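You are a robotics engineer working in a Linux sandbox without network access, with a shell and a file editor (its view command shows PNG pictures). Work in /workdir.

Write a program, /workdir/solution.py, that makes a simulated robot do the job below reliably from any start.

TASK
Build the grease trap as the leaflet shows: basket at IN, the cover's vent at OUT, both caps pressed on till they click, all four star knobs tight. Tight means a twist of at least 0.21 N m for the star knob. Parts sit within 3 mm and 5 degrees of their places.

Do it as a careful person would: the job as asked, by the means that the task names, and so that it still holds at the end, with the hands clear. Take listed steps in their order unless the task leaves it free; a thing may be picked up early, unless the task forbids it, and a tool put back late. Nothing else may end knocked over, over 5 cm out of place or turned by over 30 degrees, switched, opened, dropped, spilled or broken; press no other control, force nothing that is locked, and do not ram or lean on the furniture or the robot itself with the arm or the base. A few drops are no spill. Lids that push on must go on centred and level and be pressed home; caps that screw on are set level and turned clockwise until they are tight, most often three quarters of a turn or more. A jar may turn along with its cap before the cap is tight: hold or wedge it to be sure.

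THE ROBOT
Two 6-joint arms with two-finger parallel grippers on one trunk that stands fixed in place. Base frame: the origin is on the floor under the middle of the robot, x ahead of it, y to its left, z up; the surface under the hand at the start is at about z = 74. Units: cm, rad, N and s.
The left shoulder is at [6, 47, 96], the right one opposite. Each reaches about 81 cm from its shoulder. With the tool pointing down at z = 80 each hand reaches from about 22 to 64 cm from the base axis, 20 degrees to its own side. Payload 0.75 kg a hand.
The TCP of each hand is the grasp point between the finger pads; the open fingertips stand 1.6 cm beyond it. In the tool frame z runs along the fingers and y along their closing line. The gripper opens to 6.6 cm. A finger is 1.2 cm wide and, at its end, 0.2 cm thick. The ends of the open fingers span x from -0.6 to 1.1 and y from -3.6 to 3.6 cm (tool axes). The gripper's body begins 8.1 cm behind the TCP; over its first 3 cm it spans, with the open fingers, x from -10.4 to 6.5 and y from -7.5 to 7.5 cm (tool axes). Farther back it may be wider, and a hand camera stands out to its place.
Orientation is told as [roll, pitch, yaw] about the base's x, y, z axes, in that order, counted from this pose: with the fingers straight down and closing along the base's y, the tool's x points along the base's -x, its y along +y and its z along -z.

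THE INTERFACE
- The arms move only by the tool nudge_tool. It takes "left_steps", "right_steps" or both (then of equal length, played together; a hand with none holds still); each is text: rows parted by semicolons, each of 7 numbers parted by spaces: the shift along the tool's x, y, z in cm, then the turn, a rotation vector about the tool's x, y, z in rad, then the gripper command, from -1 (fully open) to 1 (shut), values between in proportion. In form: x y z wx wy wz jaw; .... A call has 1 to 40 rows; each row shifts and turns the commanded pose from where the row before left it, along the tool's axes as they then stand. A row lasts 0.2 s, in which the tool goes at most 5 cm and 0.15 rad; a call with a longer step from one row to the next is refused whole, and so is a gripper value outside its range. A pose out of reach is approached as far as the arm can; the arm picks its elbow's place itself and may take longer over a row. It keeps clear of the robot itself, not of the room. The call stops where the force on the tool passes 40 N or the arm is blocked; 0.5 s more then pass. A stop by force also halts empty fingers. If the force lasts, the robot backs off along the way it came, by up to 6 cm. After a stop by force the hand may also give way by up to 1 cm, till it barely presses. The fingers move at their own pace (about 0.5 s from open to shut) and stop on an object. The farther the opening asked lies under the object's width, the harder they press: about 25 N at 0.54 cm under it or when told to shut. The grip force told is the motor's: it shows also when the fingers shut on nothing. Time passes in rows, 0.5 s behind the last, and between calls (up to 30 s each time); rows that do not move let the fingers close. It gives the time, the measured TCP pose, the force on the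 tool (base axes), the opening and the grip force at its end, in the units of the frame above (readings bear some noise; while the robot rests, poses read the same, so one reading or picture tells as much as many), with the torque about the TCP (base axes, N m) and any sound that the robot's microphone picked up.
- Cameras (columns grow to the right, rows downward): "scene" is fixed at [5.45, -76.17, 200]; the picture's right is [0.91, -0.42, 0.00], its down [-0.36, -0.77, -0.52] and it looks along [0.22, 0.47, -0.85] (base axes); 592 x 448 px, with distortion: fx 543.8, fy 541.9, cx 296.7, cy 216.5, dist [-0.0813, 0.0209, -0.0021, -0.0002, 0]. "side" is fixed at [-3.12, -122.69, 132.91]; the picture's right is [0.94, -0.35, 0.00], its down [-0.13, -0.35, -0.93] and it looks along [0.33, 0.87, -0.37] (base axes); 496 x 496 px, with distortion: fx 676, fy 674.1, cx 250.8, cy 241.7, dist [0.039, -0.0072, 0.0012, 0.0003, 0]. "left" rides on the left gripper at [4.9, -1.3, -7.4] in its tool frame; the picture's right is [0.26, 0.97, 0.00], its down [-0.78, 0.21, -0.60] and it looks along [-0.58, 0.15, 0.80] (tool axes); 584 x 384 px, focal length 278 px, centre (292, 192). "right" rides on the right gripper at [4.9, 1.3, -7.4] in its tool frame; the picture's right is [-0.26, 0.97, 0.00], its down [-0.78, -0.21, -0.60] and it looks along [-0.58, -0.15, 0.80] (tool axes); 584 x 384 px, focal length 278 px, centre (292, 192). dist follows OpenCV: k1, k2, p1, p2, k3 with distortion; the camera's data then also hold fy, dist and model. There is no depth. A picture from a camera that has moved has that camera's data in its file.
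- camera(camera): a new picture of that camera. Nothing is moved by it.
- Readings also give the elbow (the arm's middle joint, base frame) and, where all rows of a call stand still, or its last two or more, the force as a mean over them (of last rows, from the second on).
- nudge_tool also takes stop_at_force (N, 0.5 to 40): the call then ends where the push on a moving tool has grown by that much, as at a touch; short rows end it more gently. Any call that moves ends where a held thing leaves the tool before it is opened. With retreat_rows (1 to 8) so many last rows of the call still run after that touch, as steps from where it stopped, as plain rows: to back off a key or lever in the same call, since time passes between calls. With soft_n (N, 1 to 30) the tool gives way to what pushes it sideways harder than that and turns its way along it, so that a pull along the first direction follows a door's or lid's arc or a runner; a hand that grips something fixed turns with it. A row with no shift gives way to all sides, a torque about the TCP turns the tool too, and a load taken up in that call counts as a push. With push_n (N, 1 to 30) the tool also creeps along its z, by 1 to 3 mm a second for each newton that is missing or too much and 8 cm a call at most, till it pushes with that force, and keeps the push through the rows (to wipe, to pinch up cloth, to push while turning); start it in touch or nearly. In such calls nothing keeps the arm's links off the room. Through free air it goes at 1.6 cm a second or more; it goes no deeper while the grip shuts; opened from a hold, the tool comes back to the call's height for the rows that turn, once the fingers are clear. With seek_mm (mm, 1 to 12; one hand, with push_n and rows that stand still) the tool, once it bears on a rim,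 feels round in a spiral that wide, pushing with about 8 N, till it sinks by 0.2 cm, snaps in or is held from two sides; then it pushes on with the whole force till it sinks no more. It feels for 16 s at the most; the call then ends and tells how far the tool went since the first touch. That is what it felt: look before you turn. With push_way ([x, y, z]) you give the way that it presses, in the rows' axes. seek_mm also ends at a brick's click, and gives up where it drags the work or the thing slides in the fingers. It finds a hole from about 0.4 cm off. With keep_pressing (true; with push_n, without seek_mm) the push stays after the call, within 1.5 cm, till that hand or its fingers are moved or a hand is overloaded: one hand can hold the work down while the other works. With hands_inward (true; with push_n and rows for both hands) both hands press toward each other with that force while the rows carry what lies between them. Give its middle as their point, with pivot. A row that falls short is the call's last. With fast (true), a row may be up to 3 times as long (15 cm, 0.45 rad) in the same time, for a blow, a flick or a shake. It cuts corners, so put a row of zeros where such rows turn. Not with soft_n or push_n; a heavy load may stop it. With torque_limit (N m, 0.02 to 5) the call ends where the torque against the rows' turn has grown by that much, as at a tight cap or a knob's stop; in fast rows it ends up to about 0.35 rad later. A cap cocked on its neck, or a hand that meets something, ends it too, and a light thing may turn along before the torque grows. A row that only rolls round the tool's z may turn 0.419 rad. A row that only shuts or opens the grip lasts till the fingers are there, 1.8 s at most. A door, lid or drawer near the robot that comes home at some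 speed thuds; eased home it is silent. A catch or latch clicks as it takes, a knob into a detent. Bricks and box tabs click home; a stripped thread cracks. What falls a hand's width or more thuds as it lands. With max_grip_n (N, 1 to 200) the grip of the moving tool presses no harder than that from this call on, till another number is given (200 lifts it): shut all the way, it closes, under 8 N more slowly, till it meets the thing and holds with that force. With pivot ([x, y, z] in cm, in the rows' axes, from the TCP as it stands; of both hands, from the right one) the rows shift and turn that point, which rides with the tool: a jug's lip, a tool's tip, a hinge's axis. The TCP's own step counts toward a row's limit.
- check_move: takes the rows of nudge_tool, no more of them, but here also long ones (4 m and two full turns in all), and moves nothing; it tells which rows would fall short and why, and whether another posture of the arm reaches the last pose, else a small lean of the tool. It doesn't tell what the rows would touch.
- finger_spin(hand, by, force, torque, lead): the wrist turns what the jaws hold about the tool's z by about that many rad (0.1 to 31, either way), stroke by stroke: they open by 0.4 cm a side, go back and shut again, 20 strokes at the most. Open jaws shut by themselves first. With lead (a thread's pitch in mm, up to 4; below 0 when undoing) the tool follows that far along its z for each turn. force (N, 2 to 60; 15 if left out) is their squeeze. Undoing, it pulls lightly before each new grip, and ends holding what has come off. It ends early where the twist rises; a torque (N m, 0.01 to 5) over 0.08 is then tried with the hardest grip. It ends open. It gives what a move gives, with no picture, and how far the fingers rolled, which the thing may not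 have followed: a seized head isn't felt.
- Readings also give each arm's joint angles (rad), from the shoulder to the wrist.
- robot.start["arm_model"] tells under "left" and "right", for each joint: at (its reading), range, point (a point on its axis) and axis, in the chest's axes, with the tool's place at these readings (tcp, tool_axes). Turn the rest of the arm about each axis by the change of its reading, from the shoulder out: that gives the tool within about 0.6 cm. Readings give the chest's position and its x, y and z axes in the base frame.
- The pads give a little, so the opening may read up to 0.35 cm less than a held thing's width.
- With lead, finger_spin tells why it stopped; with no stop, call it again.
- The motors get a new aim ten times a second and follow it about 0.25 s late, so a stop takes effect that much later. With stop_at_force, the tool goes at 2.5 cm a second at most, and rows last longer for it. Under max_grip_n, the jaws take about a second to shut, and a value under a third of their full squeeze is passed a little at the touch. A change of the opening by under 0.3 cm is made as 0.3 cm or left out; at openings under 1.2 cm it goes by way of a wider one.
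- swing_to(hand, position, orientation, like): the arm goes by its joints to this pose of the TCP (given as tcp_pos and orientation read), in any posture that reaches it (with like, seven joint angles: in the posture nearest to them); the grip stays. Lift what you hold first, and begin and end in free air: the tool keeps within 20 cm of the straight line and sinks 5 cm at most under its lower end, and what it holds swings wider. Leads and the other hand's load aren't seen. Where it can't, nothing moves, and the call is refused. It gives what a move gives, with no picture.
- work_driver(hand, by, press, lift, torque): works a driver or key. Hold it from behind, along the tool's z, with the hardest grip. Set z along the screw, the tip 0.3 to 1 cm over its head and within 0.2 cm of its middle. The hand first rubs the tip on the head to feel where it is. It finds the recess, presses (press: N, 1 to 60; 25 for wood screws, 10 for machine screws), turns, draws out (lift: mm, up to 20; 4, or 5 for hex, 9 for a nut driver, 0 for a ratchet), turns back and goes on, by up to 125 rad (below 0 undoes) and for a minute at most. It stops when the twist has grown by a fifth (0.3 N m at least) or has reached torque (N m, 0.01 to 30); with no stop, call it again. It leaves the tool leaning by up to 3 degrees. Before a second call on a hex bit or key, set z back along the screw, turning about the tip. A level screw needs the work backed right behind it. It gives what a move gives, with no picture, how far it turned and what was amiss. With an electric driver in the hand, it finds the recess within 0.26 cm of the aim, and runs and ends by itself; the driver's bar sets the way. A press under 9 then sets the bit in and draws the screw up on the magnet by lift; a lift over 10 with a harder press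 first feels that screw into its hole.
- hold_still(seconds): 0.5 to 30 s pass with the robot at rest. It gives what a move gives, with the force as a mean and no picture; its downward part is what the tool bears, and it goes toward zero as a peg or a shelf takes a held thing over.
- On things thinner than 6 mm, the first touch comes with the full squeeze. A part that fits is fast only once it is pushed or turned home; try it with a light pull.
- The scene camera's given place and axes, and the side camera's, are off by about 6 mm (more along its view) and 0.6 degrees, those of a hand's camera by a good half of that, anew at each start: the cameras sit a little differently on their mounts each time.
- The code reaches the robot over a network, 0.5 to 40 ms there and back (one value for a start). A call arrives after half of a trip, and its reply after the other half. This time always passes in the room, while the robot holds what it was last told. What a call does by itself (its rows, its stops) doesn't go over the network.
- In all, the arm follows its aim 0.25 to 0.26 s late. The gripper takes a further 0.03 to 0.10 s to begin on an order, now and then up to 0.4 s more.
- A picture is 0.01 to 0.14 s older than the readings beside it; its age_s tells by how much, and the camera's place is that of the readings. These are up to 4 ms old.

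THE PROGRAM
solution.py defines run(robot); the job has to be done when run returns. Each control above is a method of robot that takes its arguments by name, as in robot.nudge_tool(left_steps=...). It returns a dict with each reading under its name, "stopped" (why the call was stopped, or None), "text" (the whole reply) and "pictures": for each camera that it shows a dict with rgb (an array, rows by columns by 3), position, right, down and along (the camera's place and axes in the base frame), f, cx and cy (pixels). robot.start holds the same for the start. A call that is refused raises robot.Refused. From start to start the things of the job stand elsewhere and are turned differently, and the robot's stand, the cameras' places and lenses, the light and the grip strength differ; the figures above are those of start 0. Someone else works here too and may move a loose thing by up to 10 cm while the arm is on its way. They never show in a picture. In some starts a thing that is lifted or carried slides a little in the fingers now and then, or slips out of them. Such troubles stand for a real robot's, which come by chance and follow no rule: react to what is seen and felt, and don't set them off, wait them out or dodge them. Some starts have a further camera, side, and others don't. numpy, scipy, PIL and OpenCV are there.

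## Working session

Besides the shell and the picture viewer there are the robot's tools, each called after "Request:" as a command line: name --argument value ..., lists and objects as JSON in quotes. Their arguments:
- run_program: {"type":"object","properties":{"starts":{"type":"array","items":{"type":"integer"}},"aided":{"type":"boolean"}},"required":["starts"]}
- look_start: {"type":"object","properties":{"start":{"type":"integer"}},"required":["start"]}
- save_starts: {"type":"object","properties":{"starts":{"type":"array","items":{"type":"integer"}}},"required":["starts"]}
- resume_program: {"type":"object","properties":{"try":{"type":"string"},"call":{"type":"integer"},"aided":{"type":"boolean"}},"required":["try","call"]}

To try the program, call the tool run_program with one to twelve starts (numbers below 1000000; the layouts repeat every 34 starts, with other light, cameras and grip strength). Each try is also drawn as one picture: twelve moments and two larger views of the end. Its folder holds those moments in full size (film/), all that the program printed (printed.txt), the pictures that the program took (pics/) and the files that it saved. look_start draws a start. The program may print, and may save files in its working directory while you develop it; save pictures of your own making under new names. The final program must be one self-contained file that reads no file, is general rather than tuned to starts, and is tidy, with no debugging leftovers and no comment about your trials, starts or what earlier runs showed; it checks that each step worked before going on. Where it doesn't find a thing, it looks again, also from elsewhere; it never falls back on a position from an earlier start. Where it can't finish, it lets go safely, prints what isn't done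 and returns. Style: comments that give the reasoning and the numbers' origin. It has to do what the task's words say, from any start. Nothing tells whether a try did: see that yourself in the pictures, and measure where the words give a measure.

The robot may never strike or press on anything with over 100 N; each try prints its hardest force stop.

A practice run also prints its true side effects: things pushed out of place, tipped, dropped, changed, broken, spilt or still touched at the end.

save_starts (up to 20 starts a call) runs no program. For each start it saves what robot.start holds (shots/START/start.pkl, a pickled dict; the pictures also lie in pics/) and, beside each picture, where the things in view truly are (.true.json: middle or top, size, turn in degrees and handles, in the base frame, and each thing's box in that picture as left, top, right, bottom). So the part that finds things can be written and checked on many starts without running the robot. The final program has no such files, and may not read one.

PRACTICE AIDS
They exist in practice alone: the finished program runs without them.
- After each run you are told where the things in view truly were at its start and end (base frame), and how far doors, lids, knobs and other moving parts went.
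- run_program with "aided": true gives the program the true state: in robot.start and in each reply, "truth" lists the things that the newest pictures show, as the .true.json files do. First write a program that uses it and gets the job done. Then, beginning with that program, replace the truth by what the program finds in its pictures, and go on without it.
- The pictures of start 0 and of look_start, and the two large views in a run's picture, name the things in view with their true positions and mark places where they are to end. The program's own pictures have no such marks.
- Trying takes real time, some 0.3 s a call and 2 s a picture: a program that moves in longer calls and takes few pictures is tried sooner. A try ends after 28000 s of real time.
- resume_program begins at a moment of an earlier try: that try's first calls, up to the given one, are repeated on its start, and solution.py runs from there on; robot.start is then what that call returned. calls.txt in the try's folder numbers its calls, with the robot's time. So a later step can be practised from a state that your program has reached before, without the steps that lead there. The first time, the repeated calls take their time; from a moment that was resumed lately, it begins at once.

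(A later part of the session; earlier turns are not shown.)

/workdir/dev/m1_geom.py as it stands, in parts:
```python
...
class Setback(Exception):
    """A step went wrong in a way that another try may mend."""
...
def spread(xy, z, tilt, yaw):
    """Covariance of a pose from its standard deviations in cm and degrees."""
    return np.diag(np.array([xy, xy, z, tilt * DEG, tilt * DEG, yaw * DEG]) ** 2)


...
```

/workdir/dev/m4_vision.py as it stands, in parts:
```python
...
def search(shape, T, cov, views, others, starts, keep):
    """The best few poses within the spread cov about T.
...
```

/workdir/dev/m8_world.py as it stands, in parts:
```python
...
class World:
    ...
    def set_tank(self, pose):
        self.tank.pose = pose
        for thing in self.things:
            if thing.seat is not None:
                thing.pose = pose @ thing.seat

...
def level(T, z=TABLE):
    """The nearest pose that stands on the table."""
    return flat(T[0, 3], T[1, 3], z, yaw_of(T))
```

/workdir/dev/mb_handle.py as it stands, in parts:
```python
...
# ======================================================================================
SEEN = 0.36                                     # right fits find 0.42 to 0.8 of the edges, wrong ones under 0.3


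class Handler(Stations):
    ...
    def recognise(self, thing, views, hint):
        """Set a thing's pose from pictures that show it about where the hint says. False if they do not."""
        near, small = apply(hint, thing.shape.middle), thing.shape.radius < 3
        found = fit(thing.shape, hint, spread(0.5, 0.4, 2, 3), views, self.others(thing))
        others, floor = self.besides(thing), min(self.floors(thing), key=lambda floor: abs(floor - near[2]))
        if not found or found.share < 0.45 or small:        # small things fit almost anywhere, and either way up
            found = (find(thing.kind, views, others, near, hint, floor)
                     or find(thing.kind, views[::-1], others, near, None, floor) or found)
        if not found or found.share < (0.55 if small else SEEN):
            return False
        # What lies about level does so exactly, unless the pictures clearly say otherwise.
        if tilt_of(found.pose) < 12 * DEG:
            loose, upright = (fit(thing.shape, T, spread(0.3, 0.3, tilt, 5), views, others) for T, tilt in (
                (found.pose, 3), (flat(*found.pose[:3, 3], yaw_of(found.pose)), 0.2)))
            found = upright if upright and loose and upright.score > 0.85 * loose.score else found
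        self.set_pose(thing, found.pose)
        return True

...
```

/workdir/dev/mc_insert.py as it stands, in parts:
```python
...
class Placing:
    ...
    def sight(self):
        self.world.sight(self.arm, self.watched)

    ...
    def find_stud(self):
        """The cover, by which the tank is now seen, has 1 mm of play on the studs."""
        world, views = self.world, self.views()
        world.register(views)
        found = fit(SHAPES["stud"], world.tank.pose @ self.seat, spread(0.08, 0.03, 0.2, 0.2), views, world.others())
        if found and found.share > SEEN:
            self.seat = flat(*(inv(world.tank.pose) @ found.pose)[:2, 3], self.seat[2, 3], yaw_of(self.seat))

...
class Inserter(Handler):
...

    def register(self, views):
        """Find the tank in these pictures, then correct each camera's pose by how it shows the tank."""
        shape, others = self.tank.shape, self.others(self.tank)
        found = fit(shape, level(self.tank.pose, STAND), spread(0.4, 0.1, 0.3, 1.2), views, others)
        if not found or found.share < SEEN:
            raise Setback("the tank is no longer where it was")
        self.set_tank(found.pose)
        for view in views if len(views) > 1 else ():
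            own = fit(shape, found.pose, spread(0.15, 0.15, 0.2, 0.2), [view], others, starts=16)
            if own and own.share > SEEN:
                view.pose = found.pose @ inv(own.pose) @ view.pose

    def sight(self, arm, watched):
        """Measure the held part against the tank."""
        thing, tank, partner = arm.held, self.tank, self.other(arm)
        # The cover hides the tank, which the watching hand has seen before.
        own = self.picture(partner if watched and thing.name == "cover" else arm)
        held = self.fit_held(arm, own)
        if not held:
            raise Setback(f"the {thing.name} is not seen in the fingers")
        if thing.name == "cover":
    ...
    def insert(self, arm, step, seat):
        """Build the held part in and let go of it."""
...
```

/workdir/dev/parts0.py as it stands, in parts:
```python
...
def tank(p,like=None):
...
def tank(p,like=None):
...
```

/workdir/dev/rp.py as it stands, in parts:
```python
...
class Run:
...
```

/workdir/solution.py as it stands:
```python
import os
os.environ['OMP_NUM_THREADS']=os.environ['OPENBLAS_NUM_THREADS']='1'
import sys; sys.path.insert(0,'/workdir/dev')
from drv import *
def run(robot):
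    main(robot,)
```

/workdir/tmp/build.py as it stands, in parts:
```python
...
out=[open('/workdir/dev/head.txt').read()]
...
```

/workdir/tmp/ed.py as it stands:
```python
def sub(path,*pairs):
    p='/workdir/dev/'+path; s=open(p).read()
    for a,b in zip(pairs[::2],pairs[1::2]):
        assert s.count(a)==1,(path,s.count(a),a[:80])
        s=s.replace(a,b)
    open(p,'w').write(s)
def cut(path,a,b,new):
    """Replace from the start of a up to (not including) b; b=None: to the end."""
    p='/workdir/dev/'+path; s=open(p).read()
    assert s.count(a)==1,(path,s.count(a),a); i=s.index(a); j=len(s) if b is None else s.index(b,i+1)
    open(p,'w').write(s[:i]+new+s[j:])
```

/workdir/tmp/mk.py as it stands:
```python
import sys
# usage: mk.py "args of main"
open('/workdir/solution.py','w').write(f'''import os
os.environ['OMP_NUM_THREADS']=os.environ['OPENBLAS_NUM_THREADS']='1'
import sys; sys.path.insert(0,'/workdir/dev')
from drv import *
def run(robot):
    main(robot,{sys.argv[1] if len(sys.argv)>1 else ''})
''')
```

```bash
cd /workdir && export OMP_NUM_THREADS=1 && cat > tmp/t68.py <<'E'
import sys; sys.path.insert(0,'dev')
from rp import *
from collections import defaultdict
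D=defaultdict(list)
for run in sys.argv[1:]:
    R=Run(run)
    for f in R.fits:
        if f.res and f.by not in('agreed','fit_held','<genexpr>','<listcomp>'):
            n=f.name
            if n.startswith('tank') and n!='tank': n='closed' if len(SHAPES[n].solids)<45 else 'filled'
            D[f.by,n,len(f.views)].append((round(f.res[1],2),run[-3:],f.n))
for k in sorted(D):
    v=sorted(D[k]); print(k,len(v),np.percentile([x[0] for x in v],[5,50]),' '.join('%.2f@%s:%d'%x for x in v[:4] if x[0]<0.42))
E
python tmp/t68.py 037_start11{2,4,5,6,9} 035_start1{04,06,07,09,10,11}
```

```text
('confirm', 'basket', 2) 11 [0.64 0.66] 
('confirm', 'cover', 2) 8 [0.5  0.58] 
('confirm', 'inlet pipe', 2) 11 [0.46 0.66] 
('confirm', 'outlet tee', 2) 9 [0.62 0.74] 
('confirm', 'rodding cap', 2) 9 [0.73 0.77] 
('confirm', 'scum plate', 2) 22 [0.8  0.84] 
('confirm', 'star knob', 2) 26 [0.61 0.71] 
('confirm', 'vent cap', 2) 6 [0.67 0.69] 
('confirm', 'weir plate', 2) 22 [0.69 0.72] 
('find_stud', 'stud', 2) 26 [0.09 0.34] 0.02@112:825 0.07@119:707 0.14@119:823 0.16@112:449
('recognise', 'basket', 2) 11 [0.56 0.62] 
('recognise', 'closed', 2) 49 [0.59 0.64] 
('recognise', 'cover', 2) 9 [0.68 0.75] 
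('recognise', 'filled', 2) 59 [0.24 0.55] 0.13@106:348 0.13@110:388 0.20@114:583 0.24@114:487
('recognise', 'inlet pipe', 2) 12 [0.56 0.67] 
('recognise', 'outlet tee', 2) 20 [0.13 0.67] 0.09@111:443 0.13@111:406 0.13@111:517 0.13@115:287
('recognise', 'rodding cap', 2) 9 [0.75 0.79] 
('recognise', 'scum plate', 2) 22 [0.57 0.74] 
('recognise', 'star knob', 2) 47 [0.19 0.75] 0.12@107:575 0.14@107:543 0.17@107:524 0.22@107:581
('recognise', 'tank', 2) 29 [0.47 0.61] 
('recognise', 'vent cap', 2) 6 [0.49 0.81] 0.39@106:1447
('recognise', 'weir plate', 2) 22 [0.69 0.77] 
('register', 'closed', 1) 430 [0.46 0.62] 0.30@119:492 0.35@112:825 0.39@104:723 0.39@104:735
('register', 'closed', 2) 58 [0.44 0.52] 
('register', 'filled', 1) 231 [0.4  0.56] 0.23@106:448 0.33@109:282 0.35@114:135 0.36@107:291
('register', 'filled', 2) 76 [0.4  0.51] 0.16@111:319 0.34@116:328 0.36@114:331 0.39@114:341
('register', 'tank', 1) 33 [0.45 0.57] 0.40@114:103 0.41@112:131
('register', 'tank', 2) 11 [0.46 0.52] 
('see', 'star knob', 1) 843 [0.12 0.71] 0.09@112:923 0.09@116:907 0.10@104:744 0.10@110:711
('sight', 'basket', 1) 33 [0.61 0.68] 
('sight', 'closed', 1) 308 [0.4  0.57] 0.34@112:852 0.34@112:884 0.34@119:716 0.35@112:830
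('sight', 'filled', 1) 460 [0.44 0.56] 0.31@114:324 0.33@109:276 0.38@111:314 0.38@114:272
('sight', 'inlet pipe', 1) 37 [0.54 0.7 ] 
('sight', 'outlet tee', 1) 39 [0.63 0.69] 
('sight', 'rodding cap', 1) 18 [0.45 0.62] 
('sight', 'scum plate', 1) 69 [0.51 0.6 ] 
('sight', 'star knob', 1) 142 [0.48 0.65] 0.31@112:572 0.36@104:558 0.39@119:720
('sight', 'tank', 1) 66 [0.42 0.56] 0.40@114:89 0.41@114:96
('sight', 'vent cap', 1) 12 [0.47 0.7 ] 0.36@115:943
('sight', 'weir plate', 1) 67 [0.42 0.57] 0.33@110:119 0.35@110:122 0.40@116:142
('take', 'basket', 1) 11 [0.6  0.69] 
('take', 'closed', 1) 17 [0.52 0.59] 
('take', 'cover', 1) 8 [0.52 0.62] 
('take', 'filled', 1) 28 [0.41 0.57] 0.38@109:327 0.39@114:442
('take', 'inlet pipe', 1) 12 [0.56 0.71] 
('take', 'outlet tee', 1) 14 [0.6  0.81] 0.33@109:342
('take', 'rodding cap', 1) 9 [0.67 0.75] 
('take', 'scum plate', 1) 22 [0.67 0.78] 
('take', 'star knob', 1) 27 [0.71 0.79] 
('take', 'tank', 1) 18 [0.5  0.61] 
('take', 'vent cap', 1) 6 [0.77 0.79] 
('take', 'weir plate', 1) 22 [0.62 0.73] 
```

```bash
cd /workdir && export OMP_NUM_THREADS=1 && awk '$1>=470 && $1<=525 || /^star/' runs/037_start119/out.txt | cut -c1-200 | grep -v -E "ease|twist" | head -30; python dev/rp.py 037_start119 1.2 2 492
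```

```text
475    knob (-10.00 -8.90 13.42 y-133.5 t0.0) [([25.9, 6.5, 88.4], 15.0)] tank (34.78 -3.69 74.30 y-91.5 t0.1)
484    knob (-10.00 -8.90 13.33 y-133.5 t0.0) [([25.7, 6.6, 88.3], 75.0)] tank (34.62 -3.57 74.29 y-91.2 t0.1)
489    STOP nudge_tool stopped in row 16 (left hand): the torque grew by the amount asked; the commanded pose is now the measured one
star knob: the tank is no longer where it was
492  RECOVER False
497  rec closed tank True (35.34 -4.27 74.33 y-92.5 t0.2) E[0.25 0.08 0.16] Y-92 T0
497 === WORK 9 star knob
497 CK step9 1012s cpu86
497  station (35.3,-4.3,-93) -> (34.5,-3.5,-90)
501  rec closed tank True (35.36 -4.24 74.30 y-92.5 t0.2) E[0.21 0.1  0.13] Y-92 T0
502  take right closed tank 12
510   took 1.58 lean 1 E[ 0.19 -0.11  0.08] Y-92 T0
522  rec closed tank True (34.21 -3.33 74.28 y-90.2 t0.2) E[0.34 0.11 0.11] Y-90 T0
522 === SCREW left range 325
522 CK screw9 1055s cpu87
492 0 register tank23 1 ('(34.63 -4.04 74.18 y-91.1 t0.0)', np.float64(0.3), 17)
```

View /workdir/tmp/a.png

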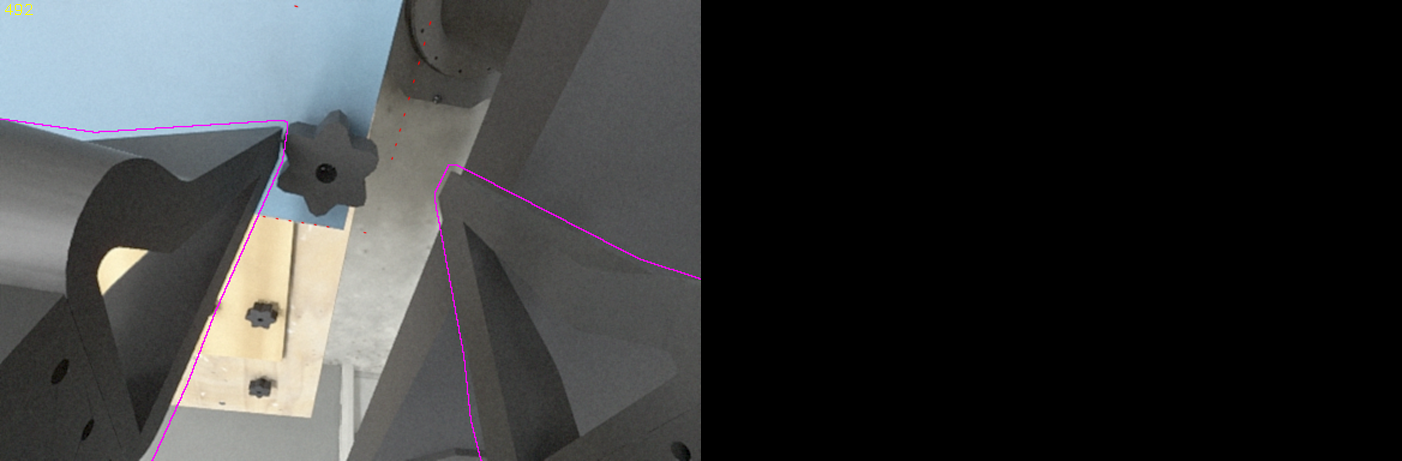

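```bash
cd /workdir && export OMP_NUM_THREADS=1 && cat > tmp/e1.py <<'E'
import sys; sys.path.insert(0,'tmp')
from ed import *
cut('mc_insert.py','''    def register(self, views):''','''    def sight(self, arm, watched):''','''    def register(self, views):
        """Find the tank in these pictures, then correct each camera's pose by how it shows the tank."""
        shape, others, last = self.tank.shape, self.others(self.tank), level(self.tank.pose, STAND)
        found = fit(shape, last, spread(0.4, 0.1, 0.3, 1.2), views, others)
        if found and found.share < 0.45:        # it may have been nudged
            wider = fit(shape, last, spread(1.0, 0.1, 0.3, 3), views, others)
            found = wider if wider and wider.share > found.share + 0.08 else found
        shares = [found.share if found else 0]
        for view in views if found and len(views) > 1 else ():
            own = fit(shape, found.pose, spread(0.15, 0.15, 0.2, 0.2), [view], others, starts=16)
            if own and own.share > SEEN:
                view.pose = found.pose @ inv(own.pose) @ view.pose
                shares.append(own.share)
        if max(shares) < TANK_SEEN:
            raise Setback("the tank is no longer where it was")
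        self.set_tank(found.pose)

''')
sub('mc_insert.py','''            if found and found.share > SEEN:
                sure = loosened''','''            if found and found.share > (TANK_SEEN if target is tank else SEEN):
                sure = loosened''')
sub('mb_handle.py','''wrong ones under 0.3
''','''wrong ones under 0.3
TANK_SEEN = 0.31                                # many of the tank's edges lie in its shade
''','''found.share < (0.55 if small else SEEN):''','''found.share < (0.55 if small else TANK_SEEN if thing is self.tank else SEEN):''')
E
python tmp/e1.py; python tmp/mk.py "until=0"
```

```text
(no output)
```

Request:
run_program --starts '[120,121,122,123,124,125,126,127,128,129,130,131]' --aided true

```text
start 120: the program ran to its end; ended at 156 s after 51 calls; force stops 0; side effects: none; picture: runs/038_start120/film.png
truly, at the start (base frame, cm): grease trap tank middle [43.2, 2.7, 81.2], turned 113.0 degrees; strainer basket middle [62.0, -38.9, 80.6], turned -134.0 degrees; weir plate middle [52.5, -18.4, 80.9], turned -90.0 degrees; scum plate middle [52.5, -25.6, 80.9], turned -90.0 degrees; weir plate middle [52.5, -22.0, 80.9], turned -90.0 degrees; scum plate middle [52.5, -29.2, 80.9], turned -90.0 degrees; inlet pipe middle [36.0, -20.9, 79.2], turned -90.0 degrees; outlet tee middle [35.4, -30.4, 77.7], turned -4.0 degrees; grease trap cover middle [57.7, 35.3, 76.8], turned 168.0 degrees; rodding cap middle [30.5, 31.4, 75.9], turned -104.0 degrees; star knob middle [37.5, 46.0, 75.6], turned 180.0 degrees; star knob middle [35.5, 52.5, 74.8], turned -59.0 degrees; star knob middle [37.0, 38.2, 75.6], turned -34.0 degrees; star knob middle [31.3, 39.4, 75.6], turned 180.0 degrees; vent cap middle [34.5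, 24.0, 75.6], turned 180.0 degrees; trap parts board middle [45.0, -28.9, 79.1], turned -90.0 degrees
truly, at the end (base frame, cm): grease trap tank middle [43.2, 2.7, 81.2], turned 113.0 degrees; strainer basket middle [62.0, -38.9, 80.6], turned -134.0 degrees; weir plate middle [52.5, -18.4, 80.9], turned -90.0 degrees; scum plate middle [52.5, -25.6, 80.9], turned -90.0 degrees; weir plate middle [52.5, -22.0, 80.9], turned -90.0 degrees; scum plate middle [52.5, -29.2, 80.9], turned -90.0 degrees; inlet pipe middle [36.0, -20.9, 79.2], turned -90.0 degrees; outlet tee middle [35.4, -30.4, 77.7], turned -4.0 degrees; grease trap cover middle [57.7, 35.3, 76.8], turned 168.0 degrees; rodding cap middle [30.5, 31.4, 75.9], turned -104.0 degrees; star knob middle [37.5, 46.0, 75.6], turned 180.0 degrees; star knob middle [35.5, 52.5, 74.8], turned -59.0 degrees; star knob middle [37.0, 38.2, 75.6], turned -34.0 degrees; star knob middle [31.3, 39.4, 75.6], turned 180.0 degrees; vent cap middle [34.5, 24.0, 75.6], turned 180.0 degrees; lid board middle [45.0, 35.0, 74.4], turned -90.0 degrees

start 121: the program ran to its end; ended at 147 s after 49 calls; force stops 0; side effects: none; picture: runs/038_start121/film.png
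truly, at the start (base frame, cm): grease trap tank middle [49.7, -3.7, 81.2], turned -1.0 degrees; strainer basket middle [70.8, -43.4, 80.7], turned -169.0 degrees; weir plate middle [61.6, -23.7, 80.9], turned -85.0 degrees; scum plate middle [62.2, -30.9, 80.9], turned -85.0 degrees; weir plate middle [61.9, -27.3, 80.9], turned -85.0 degrees; scum plate middle [62.5, -34.5, 80.9], turned -85.0 degrees; inlet pipe middle [45.3, -27.5, 79.2], turned -85.0 degrees; outlet tee middle [47.6, -35.6, 77.6], turned 139.0 degrees; grease trap cover middle [69.8, 32.7, 76.8], turned 171.0 degrees; rodding cap middle [45.9, 23.7, 75.9], turned -177.0 degrees; star knob middle [53.8, 48.6, 74.8], turned -11.0 degrees; star knob middle [47.5, 47.5, 74.8], turned 97.0 degrees; star knob middle [47.5, 34.4, 75.6], turned 180.0 degrees; star knob middle [41.3, 34.4, 75.6], turned 180.0 degrees; vent cap middle [46.3, 15.2, 75.3], turned 66.0 degrees
truly, at the end (base frame, cm): grease trap tank middle [49.7, -3.7, 81.2], turned -1.0 degrees; strainer basket middle [70.8, -43.4, 80.7], turned -169.0 degrees; weir plate middle [61.6, -23.7, 80.9], turned -85.0 degrees; scum plate middle [62.2, -30.9, 80.9], turned -85.0 degrees; weir plate middle [61.9, -27.3, 80.9], turned -85.0 degrees; scum plate middle [62.5, -34.5, 80.9], turned -85.0 degrees; inlet pipe middle [45.3, -27.5, 79.2], turned -85.0 degrees; outlet tee middle [47.6, -35.6, 77.6], turned 139.0 degrees; grease trap cover middle [69.8, 32.7, 76.8], turned 171.0 degrees; rodding cap middle [45.9, 23.7, 75.9], turned -177.0 degrees; star knob middle [53.8, 48.6, 74.8], turned -11.0 degrees; star knob middle [47.5, 47.5, 74.8], turned 97.0 degrees; star knob middle [47.5, 34.4, 75.6], turned 180.0 degrees; star knob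 middle [41.3, 34.4, 75.6], turned 180.0 degrees; vent cap middle [46.3, 15.2, 75.3], turned 66.0 degrees; lid board middle [55.0, 30.0, 74.4], turned -90.0 degrees

start 122: the program ran to its end; ended at 167 s after 53 calls; force stops 0; side effects: none; picture: runs/038_start122/film.png
truly, at the start (base frame, cm): grease trap tank middle [52.5, -4.2, 81.2], turned 25.0 degrees; strainer basket middle [61.2, -51.9, 79.9], turned -85.0 degrees; weir plate middle [57.5, -23.4, 80.9], turned -90.0 degrees; scum plate middle [57.5, -30.6, 80.9], turned -90.0 degrees; weir plate middle [57.5, -27.0, 80.9], turned -90.0 degrees; scum plate middle [57.5, -34.2, 80.9], turned -90.0 degrees; inlet pipe middle [41.0, -25.9, 79.2], turned -90.0 degrees; outlet tee middle [40.7, -50.4, 76.8], turned 143.0 degrees; grease trap cover middle [53.2, 31.3, 76.8], turned -87.0 degrees; rodding cap middle [34.9, 22.8, 75.9], turned 169.0 degrees; star knob middle [40.1, 49.1, 74.8], turned -88.0 degrees; star knob middle [34.6, 43.0, 75.6], turned -44.0 degrees; star knob middle [40.0, 35.0, 75.6], turned -177.0 degrees; star knob middle [35.2, 35.9, 75.6], turned -118.0 degrees; vent cap middle [38.4, 15.6, 75.3], turned -131.0 degrees; lid board middle [47.7, 31.0, 74.4], turned -87.0 degrees
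truly, at the end (base frame, cm): grease trap tank middle [52.5, -4.2, 81.2], turned 25.0 degrees; strainer basket middle [61.2, -51.9, 79.9], turned -85.0 degrees; weir plate middle [57.5, -23.4, 80.9], turned -90.0 degrees; scum plate middle [57.5, -30.6, 80.9], turned -90.0 degrees; weir plate middle [57.5, -27.0, 80.9], turned -90.0 degrees; scum plate middle [57.5, -34.2, 80.9], turned -90.0 degrees; inlet pipe middle [41.0, -25.9, 79.2], turned -90.0 degrees; outlet tee middle [40.7, -50.4, 76.8], turned 143.0 degrees; grease trap cover middle [53.2, 31.3, 76.8], turned -87.0 degrees; rodding cap middle [34.9, 22.8, 75.9], turned 169.0 degrees; star knob middle [40.1, 49.1, 74.8], turned -88.0 degrees; star knob middle [34.6, 43.0, 75.6], turned -44.0 degrees; star knob middle [40.0, 35.0, 75.6], turned -177.0 degrees; star knob middle [35.2, 35.9, 75.6], turned -118.0 degrees; vent cap middle [38.4, 15.6, 75.3], turned -131.0 degrees; lid board middle [47.7, 31.0, 74.4], turned -87.0 degrees

start 123: the program ran to its end; ended at 156 s after 50 calls; force stops 0; side effects: none; picture: runs/038_start123/film.png
truly, at the start (base frame, cm): grease trap tank middle [52.8, -0.4, 81.2], turned 176.0 degrees; strainer basket middle [68.0, -45.7, 80.4], turned 140.0 degrees; weir plate middle [55.7, -23.0, 80.9], turned -89.0 degrees; scum plate middle [55.9, -30.2, 80.9], turned -89.0 degrees; weir plate middle [55.8, -26.6, 80.9], turned -89.0 degrees; scum plate middle [56.0, -33.8, 80.9], turned -89.0 degrees; inlet pipe middle [39.2, -25.9, 79.2], turned -89.0 degrees; outlet tee middle [52.0, -39.6, 77.7], turned 12.0 degrees; grease trap cover middle [60.0, 30.1, 76.8], turned -64.0 degrees; rodding cap middle [34.6, 25.0, 75.9], turned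 105.0 degrees; star knob middle [41.0, 48.9, 74.8], turned -81.0 degrees; star knob middle [35.9, 39.0, 75.6], turned 75.0 degrees; star knob middle [42.5, 34.4, 75.6], turned 180.0 degrees; star knob middle [33.1, 31.3, 74.9], turned 57.0 degrees; vent cap middle [35.8, 17.5, 75.6], turned -47.0 degrees; trap parts board middle [48.5, -33.7, 79.1], turned -89.0 degrees
truly, at the end (base frame, cm): grease trap tank middle [52.8, -0.4, 81.2], turned 176.0 degrees; strainer basket middle [68.0, -45.7, 80.4], turned 140.0 degrees; weir plate middle [55.7, -23.0, 80.9], turned -89.0 degrees; scum plate middle [55.9, -30.2, 80.9], turned -89.0 degrees; weir plate middle [55.8, -26.6, 80.9], turned -89.0 degrees; scum plate middle [56.0, -33.8, 80.9], turned -89.0 degrees; inlet pipe middle [39.2, -25.9, 79.2], turned -89.0 degrees; outlet tee middle [52.0, -39.6, 77.7], turned 12.0 degrees; grease trap cover middle [60.0, 30.1, 76.8], turned -64.0 degrees; rodding cap middle [34.6, 25.0, 75.9], turned 105.0 degrees; star knob middle [41.0, 48.9, 74.8], turned -81.0 degrees; star knob middle [35.9, 39.0, 75.6], turned 75.0 degrees; star knob middle [42.5, 34.4, 75.6], turned 180.0 degrees; star knob middle [33.1, 31.3, 74.9], turned 57.0 degrees; vent cap middle [35.8, 17.5, 75.6], turned -47.0 degrees; lid board middle [50.0, 30.0, 74.4], turned -90.0 degrees

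start 124: the program ran to its end; ended at 179 s after 52 calls; force stops 0; side effects: none; picture: runs/038_start124/film.png
truly, at the start (base frame, cm): grease trap tank middle [48.2, -8.2, 81.2], turned 25.0 degrees; strainer basket middle [55.3, -56.9, 80.3], turned -122.0 degrees; weir plate middle [52.5, -28.4, 80.9], turned -90.0 degrees; scum plate middle [52.5, -35.6, 80.9], turned -90.0 degrees; weir plate middle [52.5, -32.0, 80.9], turned -90.0 degrees; scum plate middle [52.5, -39.2, 80.9], turned -90.0 degrees; inlet pipe middle [36.0, -30.9, 79.2], turned -90.0 degrees; outlet tee middle [29.6, -42.1, 77.1], turned -167.0 degrees; grease trap cover middle [54.3, 24.4, 76.8], turned 60.0 degrees; rodding cap middle [33.8, 21.6, 75.9], turned 165.0 degrees; star knob middle [36.8, 35.5, 75.6], turned 179.0 degrees; star knob middle [36.1, 44.3, 74.8], turned -63.0 degrees; star knob middle [36.7, 28.9, 75.6], turned 179.0 degrees; star knob middle [31.2, 27.1, 75.6], turned -161.0 degrees; vent cap middle [34.2, 9.8, 75.3], turned 107.0 degrees; lid board middle [44.1, 24.4, 74.4], turned -91.0 degrees
truly, at the end (base frame, cm): grease trap tank middle [48.2, -8.2, 81.2], turned 25.0 degrees; strainer basket middle [55.3, -56.9, 80.3], turned -122.0 degrees; weir plate middle [52.5, -28.4, 80.9], turned -90.0 degrees; scum plate middle [52.5, -35.6, 80.9], turned -90.0 degrees; weir plate middle [52.5, -32.0, 80.9], turned -90.0 degrees; scum plate middle [52.5, -39.2, 80.9], turned -90.0 degrees; inlet pipe middle [36.0, -30.9, 79.2], turned -90.0 degrees; outlet tee middle [29.6, -42.1, 77.1], turned -167.0 degrees; grease trap cover middle [54.3, 24.4, 76.8], turned 60.0 degrees; rodding cap middle [33.8, 21.6, 75.9], turned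 165.0 degrees; star knob middle [36.8, 35.5, 75.6], turned 179.0 degrees; star knob middle [36.1, 44.3, 74.8], turned -63.0 degrees; star knob middle [36.7, 28.9, 75.6], turned 179.0 degrees; star knob middle [31.2, 27.1, 75.6], turned -161.0 degrees; vent cap middle [34.2, 9.8, 75.3], turned 107.0 degrees; lid board middle [44.1, 24.4, 74.4], turned -91.0 degrees

start 125: the program ran to its end; ended at 168 s after 51 calls; force stops 0; side effects: none; picture: runs/038_start125/film.png
truly, at the start (base frame, cm): grease trap tank middle [49.2, -8.7, 81.2], turned 21.0 degrees; strainer basket middle [57.2, -51.7, 80.7], turned -74.0 degrees; weir plate middle [57.5, -28.4, 80.9], turned -90.0 degrees; scum plate middle [57.5, -35.6, 80.9], turned -90.0 degrees; weir plate middle [57.5, -32.0, 80.9], turned -90.0 degrees; scum plate middle [57.5, -39.2, 80.9], turned -90.0 degrees; inlet pipe middle [41.0, -30.9, 79.2], turned -90.0 degrees; outlet tee middle [52.0, -61.9, 76.3], turned -148.0 degrees; grease trap cover middle [55.5, 25.0, 76.8], turned -90.0 degrees; rodding cap middle [37.5, 20.5, 75.9], turned -180.0 degrees; star knob middle [42.0, 38.5, 75.6], turned -171.0 degrees; star knob middle [34.5, 37.9, 75.6], turned -58.0 degrees; star knob middle [42.5, 29.4, 75.6], turned -180.0 degrees; star knob middle [37.7, 30.5, 75.6], turned -133.0 degrees; vent cap middle [35.2, 12.8, 75.6], turned -30.0 degrees; trap parts board middle [50.0, -38.9, 79.1], turned -90.0 degrees
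truly, at the end (base frame, cm): grease trap tank middle [49.2, -8.7, 81.2], turned 21.0 degrees; strainer basket middle [57.2, -51.7, 80.7], turned -74.0 degrees; weir plate middle [57.5, -28.4, 80.9], turned -90.0 degrees; scum plate middle [57.5, -35.6, 80.9], turned -90.0 degrees; weir plate middle [57.5, -32.0, 80.9], turned -90.0 degrees; scum plate middle [57.5, -39.2, 80.9], turned -90.0 degrees; inlet pipe middle [41.0, -30.9, 79.2], turned -90.0 degrees; outlet tee middle [52.0, -61.9, 76.3], turned -148.0 degrees; grease trap cover middle [55.5, 25.0, 76.8], turned -90.0 degrees; rodding cap middle [37.5, 20.5, 75.9], turned -180.0 degrees; star knob middle [42.0, 38.5, 75.6], turned -171.0 degrees; star knob middle [34.5, 37.9, 75.6], turned -58.0 degrees; star knob middle [42.5, 29.4, 75.6], turned -180.0 degrees; star knob middle [37.7, 30.5, 75.6], turned -133.0 degrees; vent cap middle [35.2, 12.8, 75.6], turned -30.0 degrees; trap parts board middle [50.0, -38.9, 79.1], turned -90.0 degrees

start 126: the program ran to its end; ended at 167 s after 52 calls; force stops 0; side effects: none; picture: runs/038_start126/film.png
truly, at the start (base frame, cm): grease trap tank middle [41.6, -8.0, 81.2], turned 169.0 degrees; strainer basket middle [48.6, -54.1, 80.4], turned -80.0 degrees; weir plate middle [52.5, -28.4, 80.9], turned -90.0 degrees; scum plate middle [52.5, -35.6, 80.9], turned -90.0 degrees; weir plate middle [52.5, -32.0, 80.9], turned -90.0 degrees; scum plate middle [52.5, -39.2, 80.9], turned -90.0 degrees; inlet pipe middle [36.0, -30.9, 79.2], turned -90.0 degrees; outlet tee middle [39.1, -38.5, 77.1], turned -99.0 degrees; grease trap cover middle [50.5, 25.0, 76.8], turned -90.0 degrees; rodding cap middle [30.5, 22.0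, 75.9], turned 20.0 degrees; star knob middle [44.8, 43.8, 74.8], turned 63.0 degrees; star knob middle [31.3, 36.0, 75.6], turned -180.0 degrees; star knob middle [37.5, 29.4, 75.6], turned -180.0 degrees; star knob middle [29.1, 28.1, 75.6], turned -156.0 degrees; vent cap middle [30.0, 14.7, 75.6], turned 11.0 degrees; trap parts board middle [45.0, -38.9, 79.1], turned -90.0 degrees
truly, at the end (base frame, cm): grease trap tank middle [41.6, -8.0, 81.2], turned 169.0 degrees; strainer basket middle [48.6, -54.1, 80.4], turned -80.0 degrees; weir plate middle [52.5, -28.4, 80.9], turned -90.0 degrees; scum plate middle [52.5, -35.6, 80.9], turned -90.0 degrees; weir plate middle [52.5, -32.0, 80.9], turned -90.0 degrees; scum plate middle [52.5, -39.2, 80.9], turned -90.0 degrees; inlet pipe middle [36.0, -30.9, 79.2], turned -90.0 degrees; outlet tee middle [39.1, -38.5, 77.1], turned -99.0 degrees; grease trap cover middle [50.5, 25.0, 76.8], turned -90.0 degrees; rodding cap middle [30.5, 22.0, 75.9], turned 20.0 degrees; star knob middle [44.8, 43.8, 74.8], turned 63.0 degrees; star knob middle [31.3, 36.0, 75.6], turned -180.0 degrees; star knob middle [37.5, 29.4, 75.6], turned -180.0 degrees; star knob middle [29.1, 28.1, 75.6], turned -156.0 degrees; vent cap middle [30.0, 14.7, 75.6], turned 11.0 degrees; lid board middle [45.0, 25.0, 74.4], turned -90.0 degrees

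start 127: the program ran to its end; ended at 174 s after 53 calls; force stops 0; side effects: none; picture: runs/038_start127/film.png
truly, at the start (base frame, cm): grease trap tank middle [47.8, 9.1, 81.2], turned 87.0 degrees; strainer basket middle [51.1, -38.7, 80.5], turned -131.0 degrees; weir plate middle [52.5, -13.4, 80.9], turned -90.0 degrees; scum plate middle [52.5, -20.6, 80.9], turned -90.0 degrees; weir plate middle [52.5, -17.0, 80.9], turned -90.0 degrees; scum plate middle [52.5, -24.2, 80.9], turned -90.0 degrees; inlet pipe middle [36.0, -15.9, 79.2], turned -90.0 degrees; outlet tee middle [35.2, -24.0, 77.7], turned 132.0 degrees; grease trap cover middle [50.5, 40.0, 76.8], turned -90.0 degrees; rodding cap middle [35.4, 34.7, 75.9], turned 42.0 degrees; star knob middle [36.7, 58.2, 74.8], turned -141.0 degrees; star knob middle [28.8, 56.9, 74.8], turned -48.0 degrees; star knob middle [37.5, 44.4, 75.6], turned 180.0 degrees; star knob middle [32.8, 44.5, 75.6], turned 43.0 degrees; vent cap middle [34.5, 29.0, 75.6], turned -180.0 degrees; lid board middle [45.0, 40.0, 74.4], turned -90.0 degrees
truly, at the end (base frame, cm): grease trap tank middle [47.8, 9.1, 81.2], turned 87.0 degrees; strainer basket middle [51.1, -38.7, 80.5], turned -131.0 degrees; weir plate middle [52.5, -13.4, 80.9], turned -90.0 degrees; scum plate middle [52.5, -20.6, 80.9], turned -90.0 degrees; weir plate middle [52.5, -17.0, 80.9], turned -90.0 degrees; scum plate middle [52.5, -24.2, 80.9], turned -90.0 degrees; inlet pipe middle [36.0, -15.9, 79.2], turned -90.0 degrees; outlet tee middle [35.2, -24.0, 77.7], turned 132.0 degrees; grease trap cover middle [50.5, 40.0, 76.8], turned -90.0 degrees; rodding cap middle [35.4, 34.7, 75.9], turned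 42.0 degrees; star knob middle [36.7, 58.2, 74.8], turned -141.0 degrees; star knob middle [28.8, 56.9, 74.8], turned -48.0 degrees; star knob middle [37.5, 44.4, 75.6], turned 180.0 degrees; star knob middle [32.8, 44.5, 75.6], turned 43.0 degrees; vent cap middle [34.5, 29.0, 75.6], turned -180.0 degrees; lid board middle [45.0, 40.0, 74.4], turned -90.0 degrees

start 128: the program ran to its end; ended at 154 s after 50 calls; force stops 0; side effects: none; picture: runs/038_start128/film.png
truly, at the start (base frame, cm): grease trap tank middle [49.2, -0.6, 81.2], turned 13.0 degrees; strainer basket middle [58.6, -41.0, 80.7], turned -153.0 degrees; weir plate middle [51.1, -18.7, 80.9], turned -92.0 degrees; scum plate middle [50.9, -25.9, 80.9], turned -92.0 degrees; weir plate middle [51.0, -22.3, 80.9], turned -92.0 degrees; scum plate middle [50.7, -29.5, 80.9], turned -92.0 degrees; inlet pipe middle [34.5, -20.6, 79.2], turned -92.0 degrees; outlet tee middle [33.6, -32.1, 80.4], turned -119.0 degrees; grease trap cover middle [52.2, 39.1, 76.8], turned -88.0 degrees; rodding cap middle [34.9, 30.5, 75.9], turned -43.0 degrees; star knob middle [37.0, 54.6, 74.8], turned 141.0 degrees; star knob middle [30.0, 54.2, 74.8], turned -113.0 degrees; star knob middle [37.9, 40.8, 75.6], turned -179.0 degrees; star knob middle [31.7, 40.8, 75.6], turned -179.0 degrees; vent cap middle [37.9, 24.7, 75.6], turned 99.0 degrees; trap parts board middle [43.3, -28.9, 79.1], turned -92.0 degrees
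truly, at the end (base frame, cm): grease trap tank middle [49.2, -0.6, 81.2], turned 13.0 degrees; strainer basket middle [58.6, -41.0, 80.7], turned -153.0 degrees; weir plate middle [51.1, -18.7, 80.9], turned -92.0 degrees; scum plate middle [50.9, -25.9, 80.9], turned -92.0 degrees; weir plate middle [51.0, -22.3, 80.9], turned -92.0 degrees; scum plate middle [50.7, -29.5, 80.9], turned -92.0 degrees; inlet pipe middle [34.5, -20.6, 79.2], turned -92.0 degrees; outlet tee middle [33.6, -32.1, 80.4], turned -119.0 degrees; grease trap cover middle [52.2, 39.1, 76.8], turned -88.0 degrees; rodding cap middle [34.9, 30.5, 75.9], turned -43.0 degrees; star knob middle [37.0, 54.6, 74.8], turned 141.0 degrees; star knob middle [30.0, 54.2, 74.8], turned -113.0 degrees; star knob middle [37.9, 40.8, 75.6], turned -179.0 degrees; star knob middle [31.7, 40.8, 75.6], turned -179.0 degrees; vent cap middle [37.9, 24.7, 75.6], turned 99.0 degrees; trap parts board middle [43.3, -28.9, 79.1], turned -92.0 degrees

start 129: the program ran to its end; ended at 161 s after 51 calls; force stops 0; side effects: none; picture: runs/038_start129/film.png
truly, at the start (base frame, cm): grease trap tank middle [57.8, 2.7, 81.2], turned 111.0 degrees; strainer basket middle [60.3, -39.5, 80.7], turned 71.0 degrees; weir plate middle [64.1, -18.7, 80.9], turned -94.0 degrees; scum plate middle [63.6, -25.9, 80.9], turned -94.0 degrees; weir plate middle [63.9, -22.3, 80.9], turned -94.0 degrees; scum plate middle [63.3, -29.5, 80.9], turned -94.0 degrees; inlet pipe middle [47.5, -20.0, 79.2], turned -94.0 degrees; outlet tee middle [40.5, -36.9, 77.1], turned 152.0 degrees; grease trap cover middle [65.0, 36.0, 76.8], turned 1.0 degrees; rodding cap middle [42.5, 30.5, 75.9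], turned 180.0 degrees; star knob middle [39.8, 54.6, 74.8], turned 146.0 degrees; star knob middle [41.3, 46.0, 75.6], turned 180.0 degrees; star knob middle [47.5, 39.4, 75.6], turned 180.0 degrees; star knob middle [39.2, 37.8, 75.6], turned -37.0 degrees; vent cap middle [44.5, 24.0, 75.6], turned 180.0 degrees; lid board middle [55.0, 35.0, 74.4], turned -90.0 degrees
truly, at the end (base frame, cm): grease trap tank middle [57.8, 2.7, 81.2], turned 111.0 degrees; strainer basket middle [60.3, -39.5, 80.7], turned 71.0 degrees; weir plate middle [64.1, -18.7, 80.9], turned -94.0 degrees; scum plate middle [63.6, -25.9, 80.9], turned -94.0 degrees; weir plate middle [63.9, -22.3, 80.9], turned -94.0 degrees; scum plate middle [63.3, -29.5, 80.9], turned -94.0 degrees; inlet pipe middle [47.5, -20.0, 79.2], turned -94.0 degrees; outlet tee middle [40.5, -36.9, 77.1], turned 152.0 degrees; grease trap cover middle [65.0, 36.0, 76.8], turned 1.0 degrees; rodding cap middle [42.5, 30.5, 75.9], turned 180.0 degrees; star knob middle [39.8, 54.6, 74.8], turned 146.0 degrees; star knob middle [41.3, 46.0, 75.6], turned 180.0 degrees; star knob middle [47.5, 39.4, 75.6], turned 180.0 degrees; star knob middle [39.2, 37.8, 75.6], turned -37.0 degrees; vent cap middle [44.5, 24.0, 75.6], turned 180.0 degrees; lid board middle [55.0, 35.0, 74.4], turned -90.0 degrees

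start 130: the program ran to its end; ended at 173 s after 54 calls; force stops 0; side effects: none; picture: runs/038_start130/film.png
truly, at the start (base frame, cm): grease trap tank middle [46.0, -9.1, 81.2], turned 82.0 degrees; strainer basket middle [56.8, -47.1, 80.7], turned -139.0 degrees; weir plate middle [52.5, -28.4, 80.9], turned -90.0 degrees; scum plate middle [52.5, -35.6, 80.9], turned -90.0 degrees; weir plate middle [52.5, -32.0, 80.9], turned -90.0 degrees; scum plate middle [52.5, -39.2, 80.9], turned -90.0 degrees; inlet pipe middle [36.0, -30.9, 79.2], turned -90.0 degrees; outlet tee middle [40.1, -52.7, 77.1], turned -41.0 degrees; grease trap cover middle [50.5, 25.0, 76.8], turned -90.0 degrees; rodding cap middle [26.6, 19.1, 75.8], turned 91.0 degrees; star knob middle [45.1, 43.6, 74.8], turned 27.0 degrees; star knob middle [31.9, 37.9, 75.6], turned -120.0 degrees; star knob middle [37.5, 29.4, 75.6], turned 180.0 degrees; star knob middle [31.3, 29.4, 75.6], turned 180.0 degrees; vent cap middle [34.5, 14.0, 75.6], turned 180.0 degrees; lid board middle [45.0, 25.0, 74.4], turned -90.0 degrees
truly, at the end (base frame, cm): grease trap tank middle [46.0, -9.1, 81.2], turned 82.0 degrees; strainer basket middle [56.8, -47.1, 80.7], turned -139.0 degrees; weir plate middle [52.5, -28.4, 80.9], turned -90.0 degrees; scum plate middle [52.5, -35.6, 80.9], turned -90.0 degrees; weir plate middle [52.5, -32.0, 80.9], turned -90.0 degrees; scum plate middle [52.5, -39.2, 80.9], turned -90.0 degrees; inlet pipe middle [36.0, -30.9, 79.2], turned -90.0 degrees; outlet tee middle [40.1, -52.7, 77.1], turned -41.0 degrees; grease trap cover middle [50.5, 25.0, 76.8], turned -90.0 degrees; rodding cap middle [26.6, 19.1, 75.8], turned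 91.0 degrees; star knob middle [45.1, 43.6, 74.8], turned 27.0 degrees; star knob middle [31.9, 37.9, 75.6], turned -120.0 degrees; star knob middle [37.5, 29.4, 75.6], turned 180.0 degrees; star knob middle [31.3, 29.4, 75.6], turned 180.0 degrees; vent cap middle [34.5, 14.0, 75.6], turned 180.0 degrees; trap parts board middle [45.0, -38.9, 79.1], turned -90.0 degrees

start 131: the program ran to its end; ended at 144 s after 50 calls; force stops 0; side effects: none; picture: runs/038_start131/film.png
truly, at the start (base frame, cm): grease trap tank middle [43.8, -2.3, 81.2], turned 100.0 degrees; strainer basket middle [57.4, -48.1, 80.6], turned -120.0 degrees; weir plate middle [57.5, -23.4, 80.9], turned -90.0 degrees; scum plate middle [57.5, -30.6, 80.9], turned -90.0 degrees; weir plate middle [57.5, -27.0, 80.9], turned -90.0 degrees; scum plate middle [57.5, -34.2, 80.9], turned -90.0 degrees; inlet pipe middle [41.0, -25.9, 79.2], turned -90.0 degrees; outlet tee middle [33.3, -55.6, 76.3], turned -15.0 degrees; grease trap cover middle [55.5, 30.0, 76.8], turned -90.0 degrees; rodding cap middle [34.7, 21.5, 75.9], turned -4.0 degrees; star knob middle [45.3, 48.9, 74.8], turned -92.0 degrees; star knob middle [36.8, 49.1, 74.8], turned 45.0 degrees; star knob middle [42.5, 34.4, 75.6], turned 180.0 degrees; star knob middle [33.3, 32.8, 75.2], turned -116.0 degrees; vent cap middle [39.5, 19.0, 75.6], turned -180.0 degrees; lid board middle [50.0, 30.0, 74.4], turned -90.0 degrees
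truly, at the end (base frame, cm): grease trap tank middle [43.8, -2.3, 81.2], turned 100.0 degrees; strainer basket middle [57.4, -48.1, 80.6], turned -120.0 degrees; weir plate middle [57.5, -23.4, 80.9], turned -90.0 degrees; scum plate middle [57.5, -30.6, 80.9], turned -90.0 degrees; weir plate middle [57.5, -27.0, 80.9], turned -90.0 degrees; scum plate middle [57.5, -34.2, 80.9], turned -90.0 degrees; inlet pipe middle [41.0, -25.9, 79.2], turned -90.0 degrees; outlet tee middle [33.3, -55.6, 76.3], turned -15.0 degrees; grease trap cover middle [55.5, 30.0, 76.8], turned -90.0 degrees; rodding cap middle [34.7, 21.5, 75.9], turned -4.0 degrees; star knob middle [45.3, 48.9, 74.8], turned -92.0 degrees; star knob middle [36.8, 49.1, 74.8], turned 45.0 degrees; star knob middle [42.5, 34.4, 75.6], turned 180.0 degrees; star knob middle [33.3, 32.8, 75.2], turned -116.0 degrees; vent cap middle [39.5, 19.0, 75.6], turned -180.0 degrees; trap parts board middle [50.0, -33.9, 79.1], turned -90.0 degrees
```

```bash
cd /workdir; cat > tmp/t69.py <<'E'
import sys,glob,re
for d in sorted(glob.glob(f'runs/{sys.argv[1]}*')):
    o=[]
    for l in open(d+'/out.txt'):
        m=re.search(r'found (.*?) \(.*?(E\[(.*?)\]|truth\?)',l)
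        if m: o.append(m.group(1).split()[-1]+(':%.1f'%(sum(float(x)**2 for x in m.group(3).split())**.5) if m.group(3) else ':?'))
        elif 'Setback' in l or 'left out' in l or 'Error' in l: o.append(l.strip()[:80])
    print(d[-3:],' '.join(o))
E
python tmp/t69.py 038; cat tmp/sm.py; cat tmp/build.py
```

```text
120 rack:0.4 basket:0.5 tee:0.5 cover:0.4 board:? cap:0.4 cap:0.4 knob:0.5 knob:0.4 knob:0.4 knob:0.5
121 rack:0.6 basket:0.8 tee:0.5 cover:0.6 board:0.4 cap:0.4 cap:0.5 knob:0.5 knob:0.5 knob:0.4 knob:0.5
122 rack:0.7 basket:0.9 tee:0.7 cover:0.5 board:? cap:0.3 cap:0.3 knob:0.5 knob:0.5 knob:0.5 knob:0.5
123 rack:0.8 basket:1.0 tee:0.8 cover:1.4 board:1.4 cap:1.2 cap:1.1 knob:1.4 knob:1.3 knob:1.2 knob:1.3
124 rack:0.1 basket:0.1 tee:0.2 cover:0.3 board:0.2 cap:0.3 cap:0.2 knob:0.2 knob:0.3 knob:0.2 knob:0.3
125 rack:0.5 basket:0.6 tee:0.6 cover:0.4 board:? cap:0.4 cap:0.4 knob:0.3 knob:0.3 knob:0.3 knob:0.3
126 rack:0.1 basket:0.2 tee:0.2 cover:0.2 board:2.8 cap:0.3 cap:0.3 knob:0.2 knob:0.3 knob:0.2 knob:0.2
127 rack:0.1 basket:0.2 tee:0.1 cover:0.6 board:? cap:0.6 cap:0.6 knob:0.6 knob:0.6 knob:0.8 knob:0.7
128 rack:1.0 basket:1.2 tee:0.9 cover:1.2 board:? cap:0.7 cap:0.8 knob:1.2 knob:1.2 knob:0.9 knob:0.9
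129 rack:0.2 basket:0.3 tee:0.3 cover:0.5 board:0.4 cap:0.4 cap:0.3 knob:0.4 knob:0.4 knob:0.4 knob:0.4
130 rack:0.5 basket:0.6 tee:0.5 cover:0.7 board:? cap:0.6 cap:0.6 knob:0.7 knob:0.7 knob:0.7 knob:0.7
131 rack:0.2 basket:0.2 tee:0.1 cover:0.3 board:? cap:0.2 cap:0.2 knob:0.3 knob:0.3 knob:0.3 knob:0.5
"""Short summary of runs: sm.py prefix"""
import sys,glob,re
for d in sorted(glob.glob(f'/workdir/runs/{sys.argv[1]}*')):
    try: L=open(d+'/out.txt').read().split('\n')
    except FileNotFoundError: continue
    print('#####',d.split('/')[-1]); step=None; n=''
    for l in L:
        m=re.match(r'(\d+) (.*)',l)
        if m: n,t=m.groups()
        else: t=l
        if not l.strip(): continue
        if t.startswith('=== WORK'): step=t.split()[2]
        if not m and not l.startswith('  ') or re.search(r'STOP(?!.*(torque grew|it sank))|SOUND(?!.*snap)|enter False|catches False|NOT INSIDE|confirm False|PRESS|set_down|NO WATCH|DONE|rec .* False|station.* -> \(',t):
            print(f'[{step}] {n}',t.strip()[:int(sys.argv[2]) if len(sys.argv)>2 else 110])
import glob,re
out=[open('/workdir/dev/head.txt').read()]
for p in sorted(glob.glob('/workdir/dev/m[0-9a-z]_*.py')):
    s=re.sub(r'^from m\w_\w+ import \*\n','',open(p).read(),flags=re.M)
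    out.append(s.strip('\n')+'\n\n\n')
open('/workdir/solution.py','w').write(''.join(out).rstrip('\n')+'\n')
```

```bash
cd /workdir && python tmp/mk.py ""
```

```text
(no output)
```

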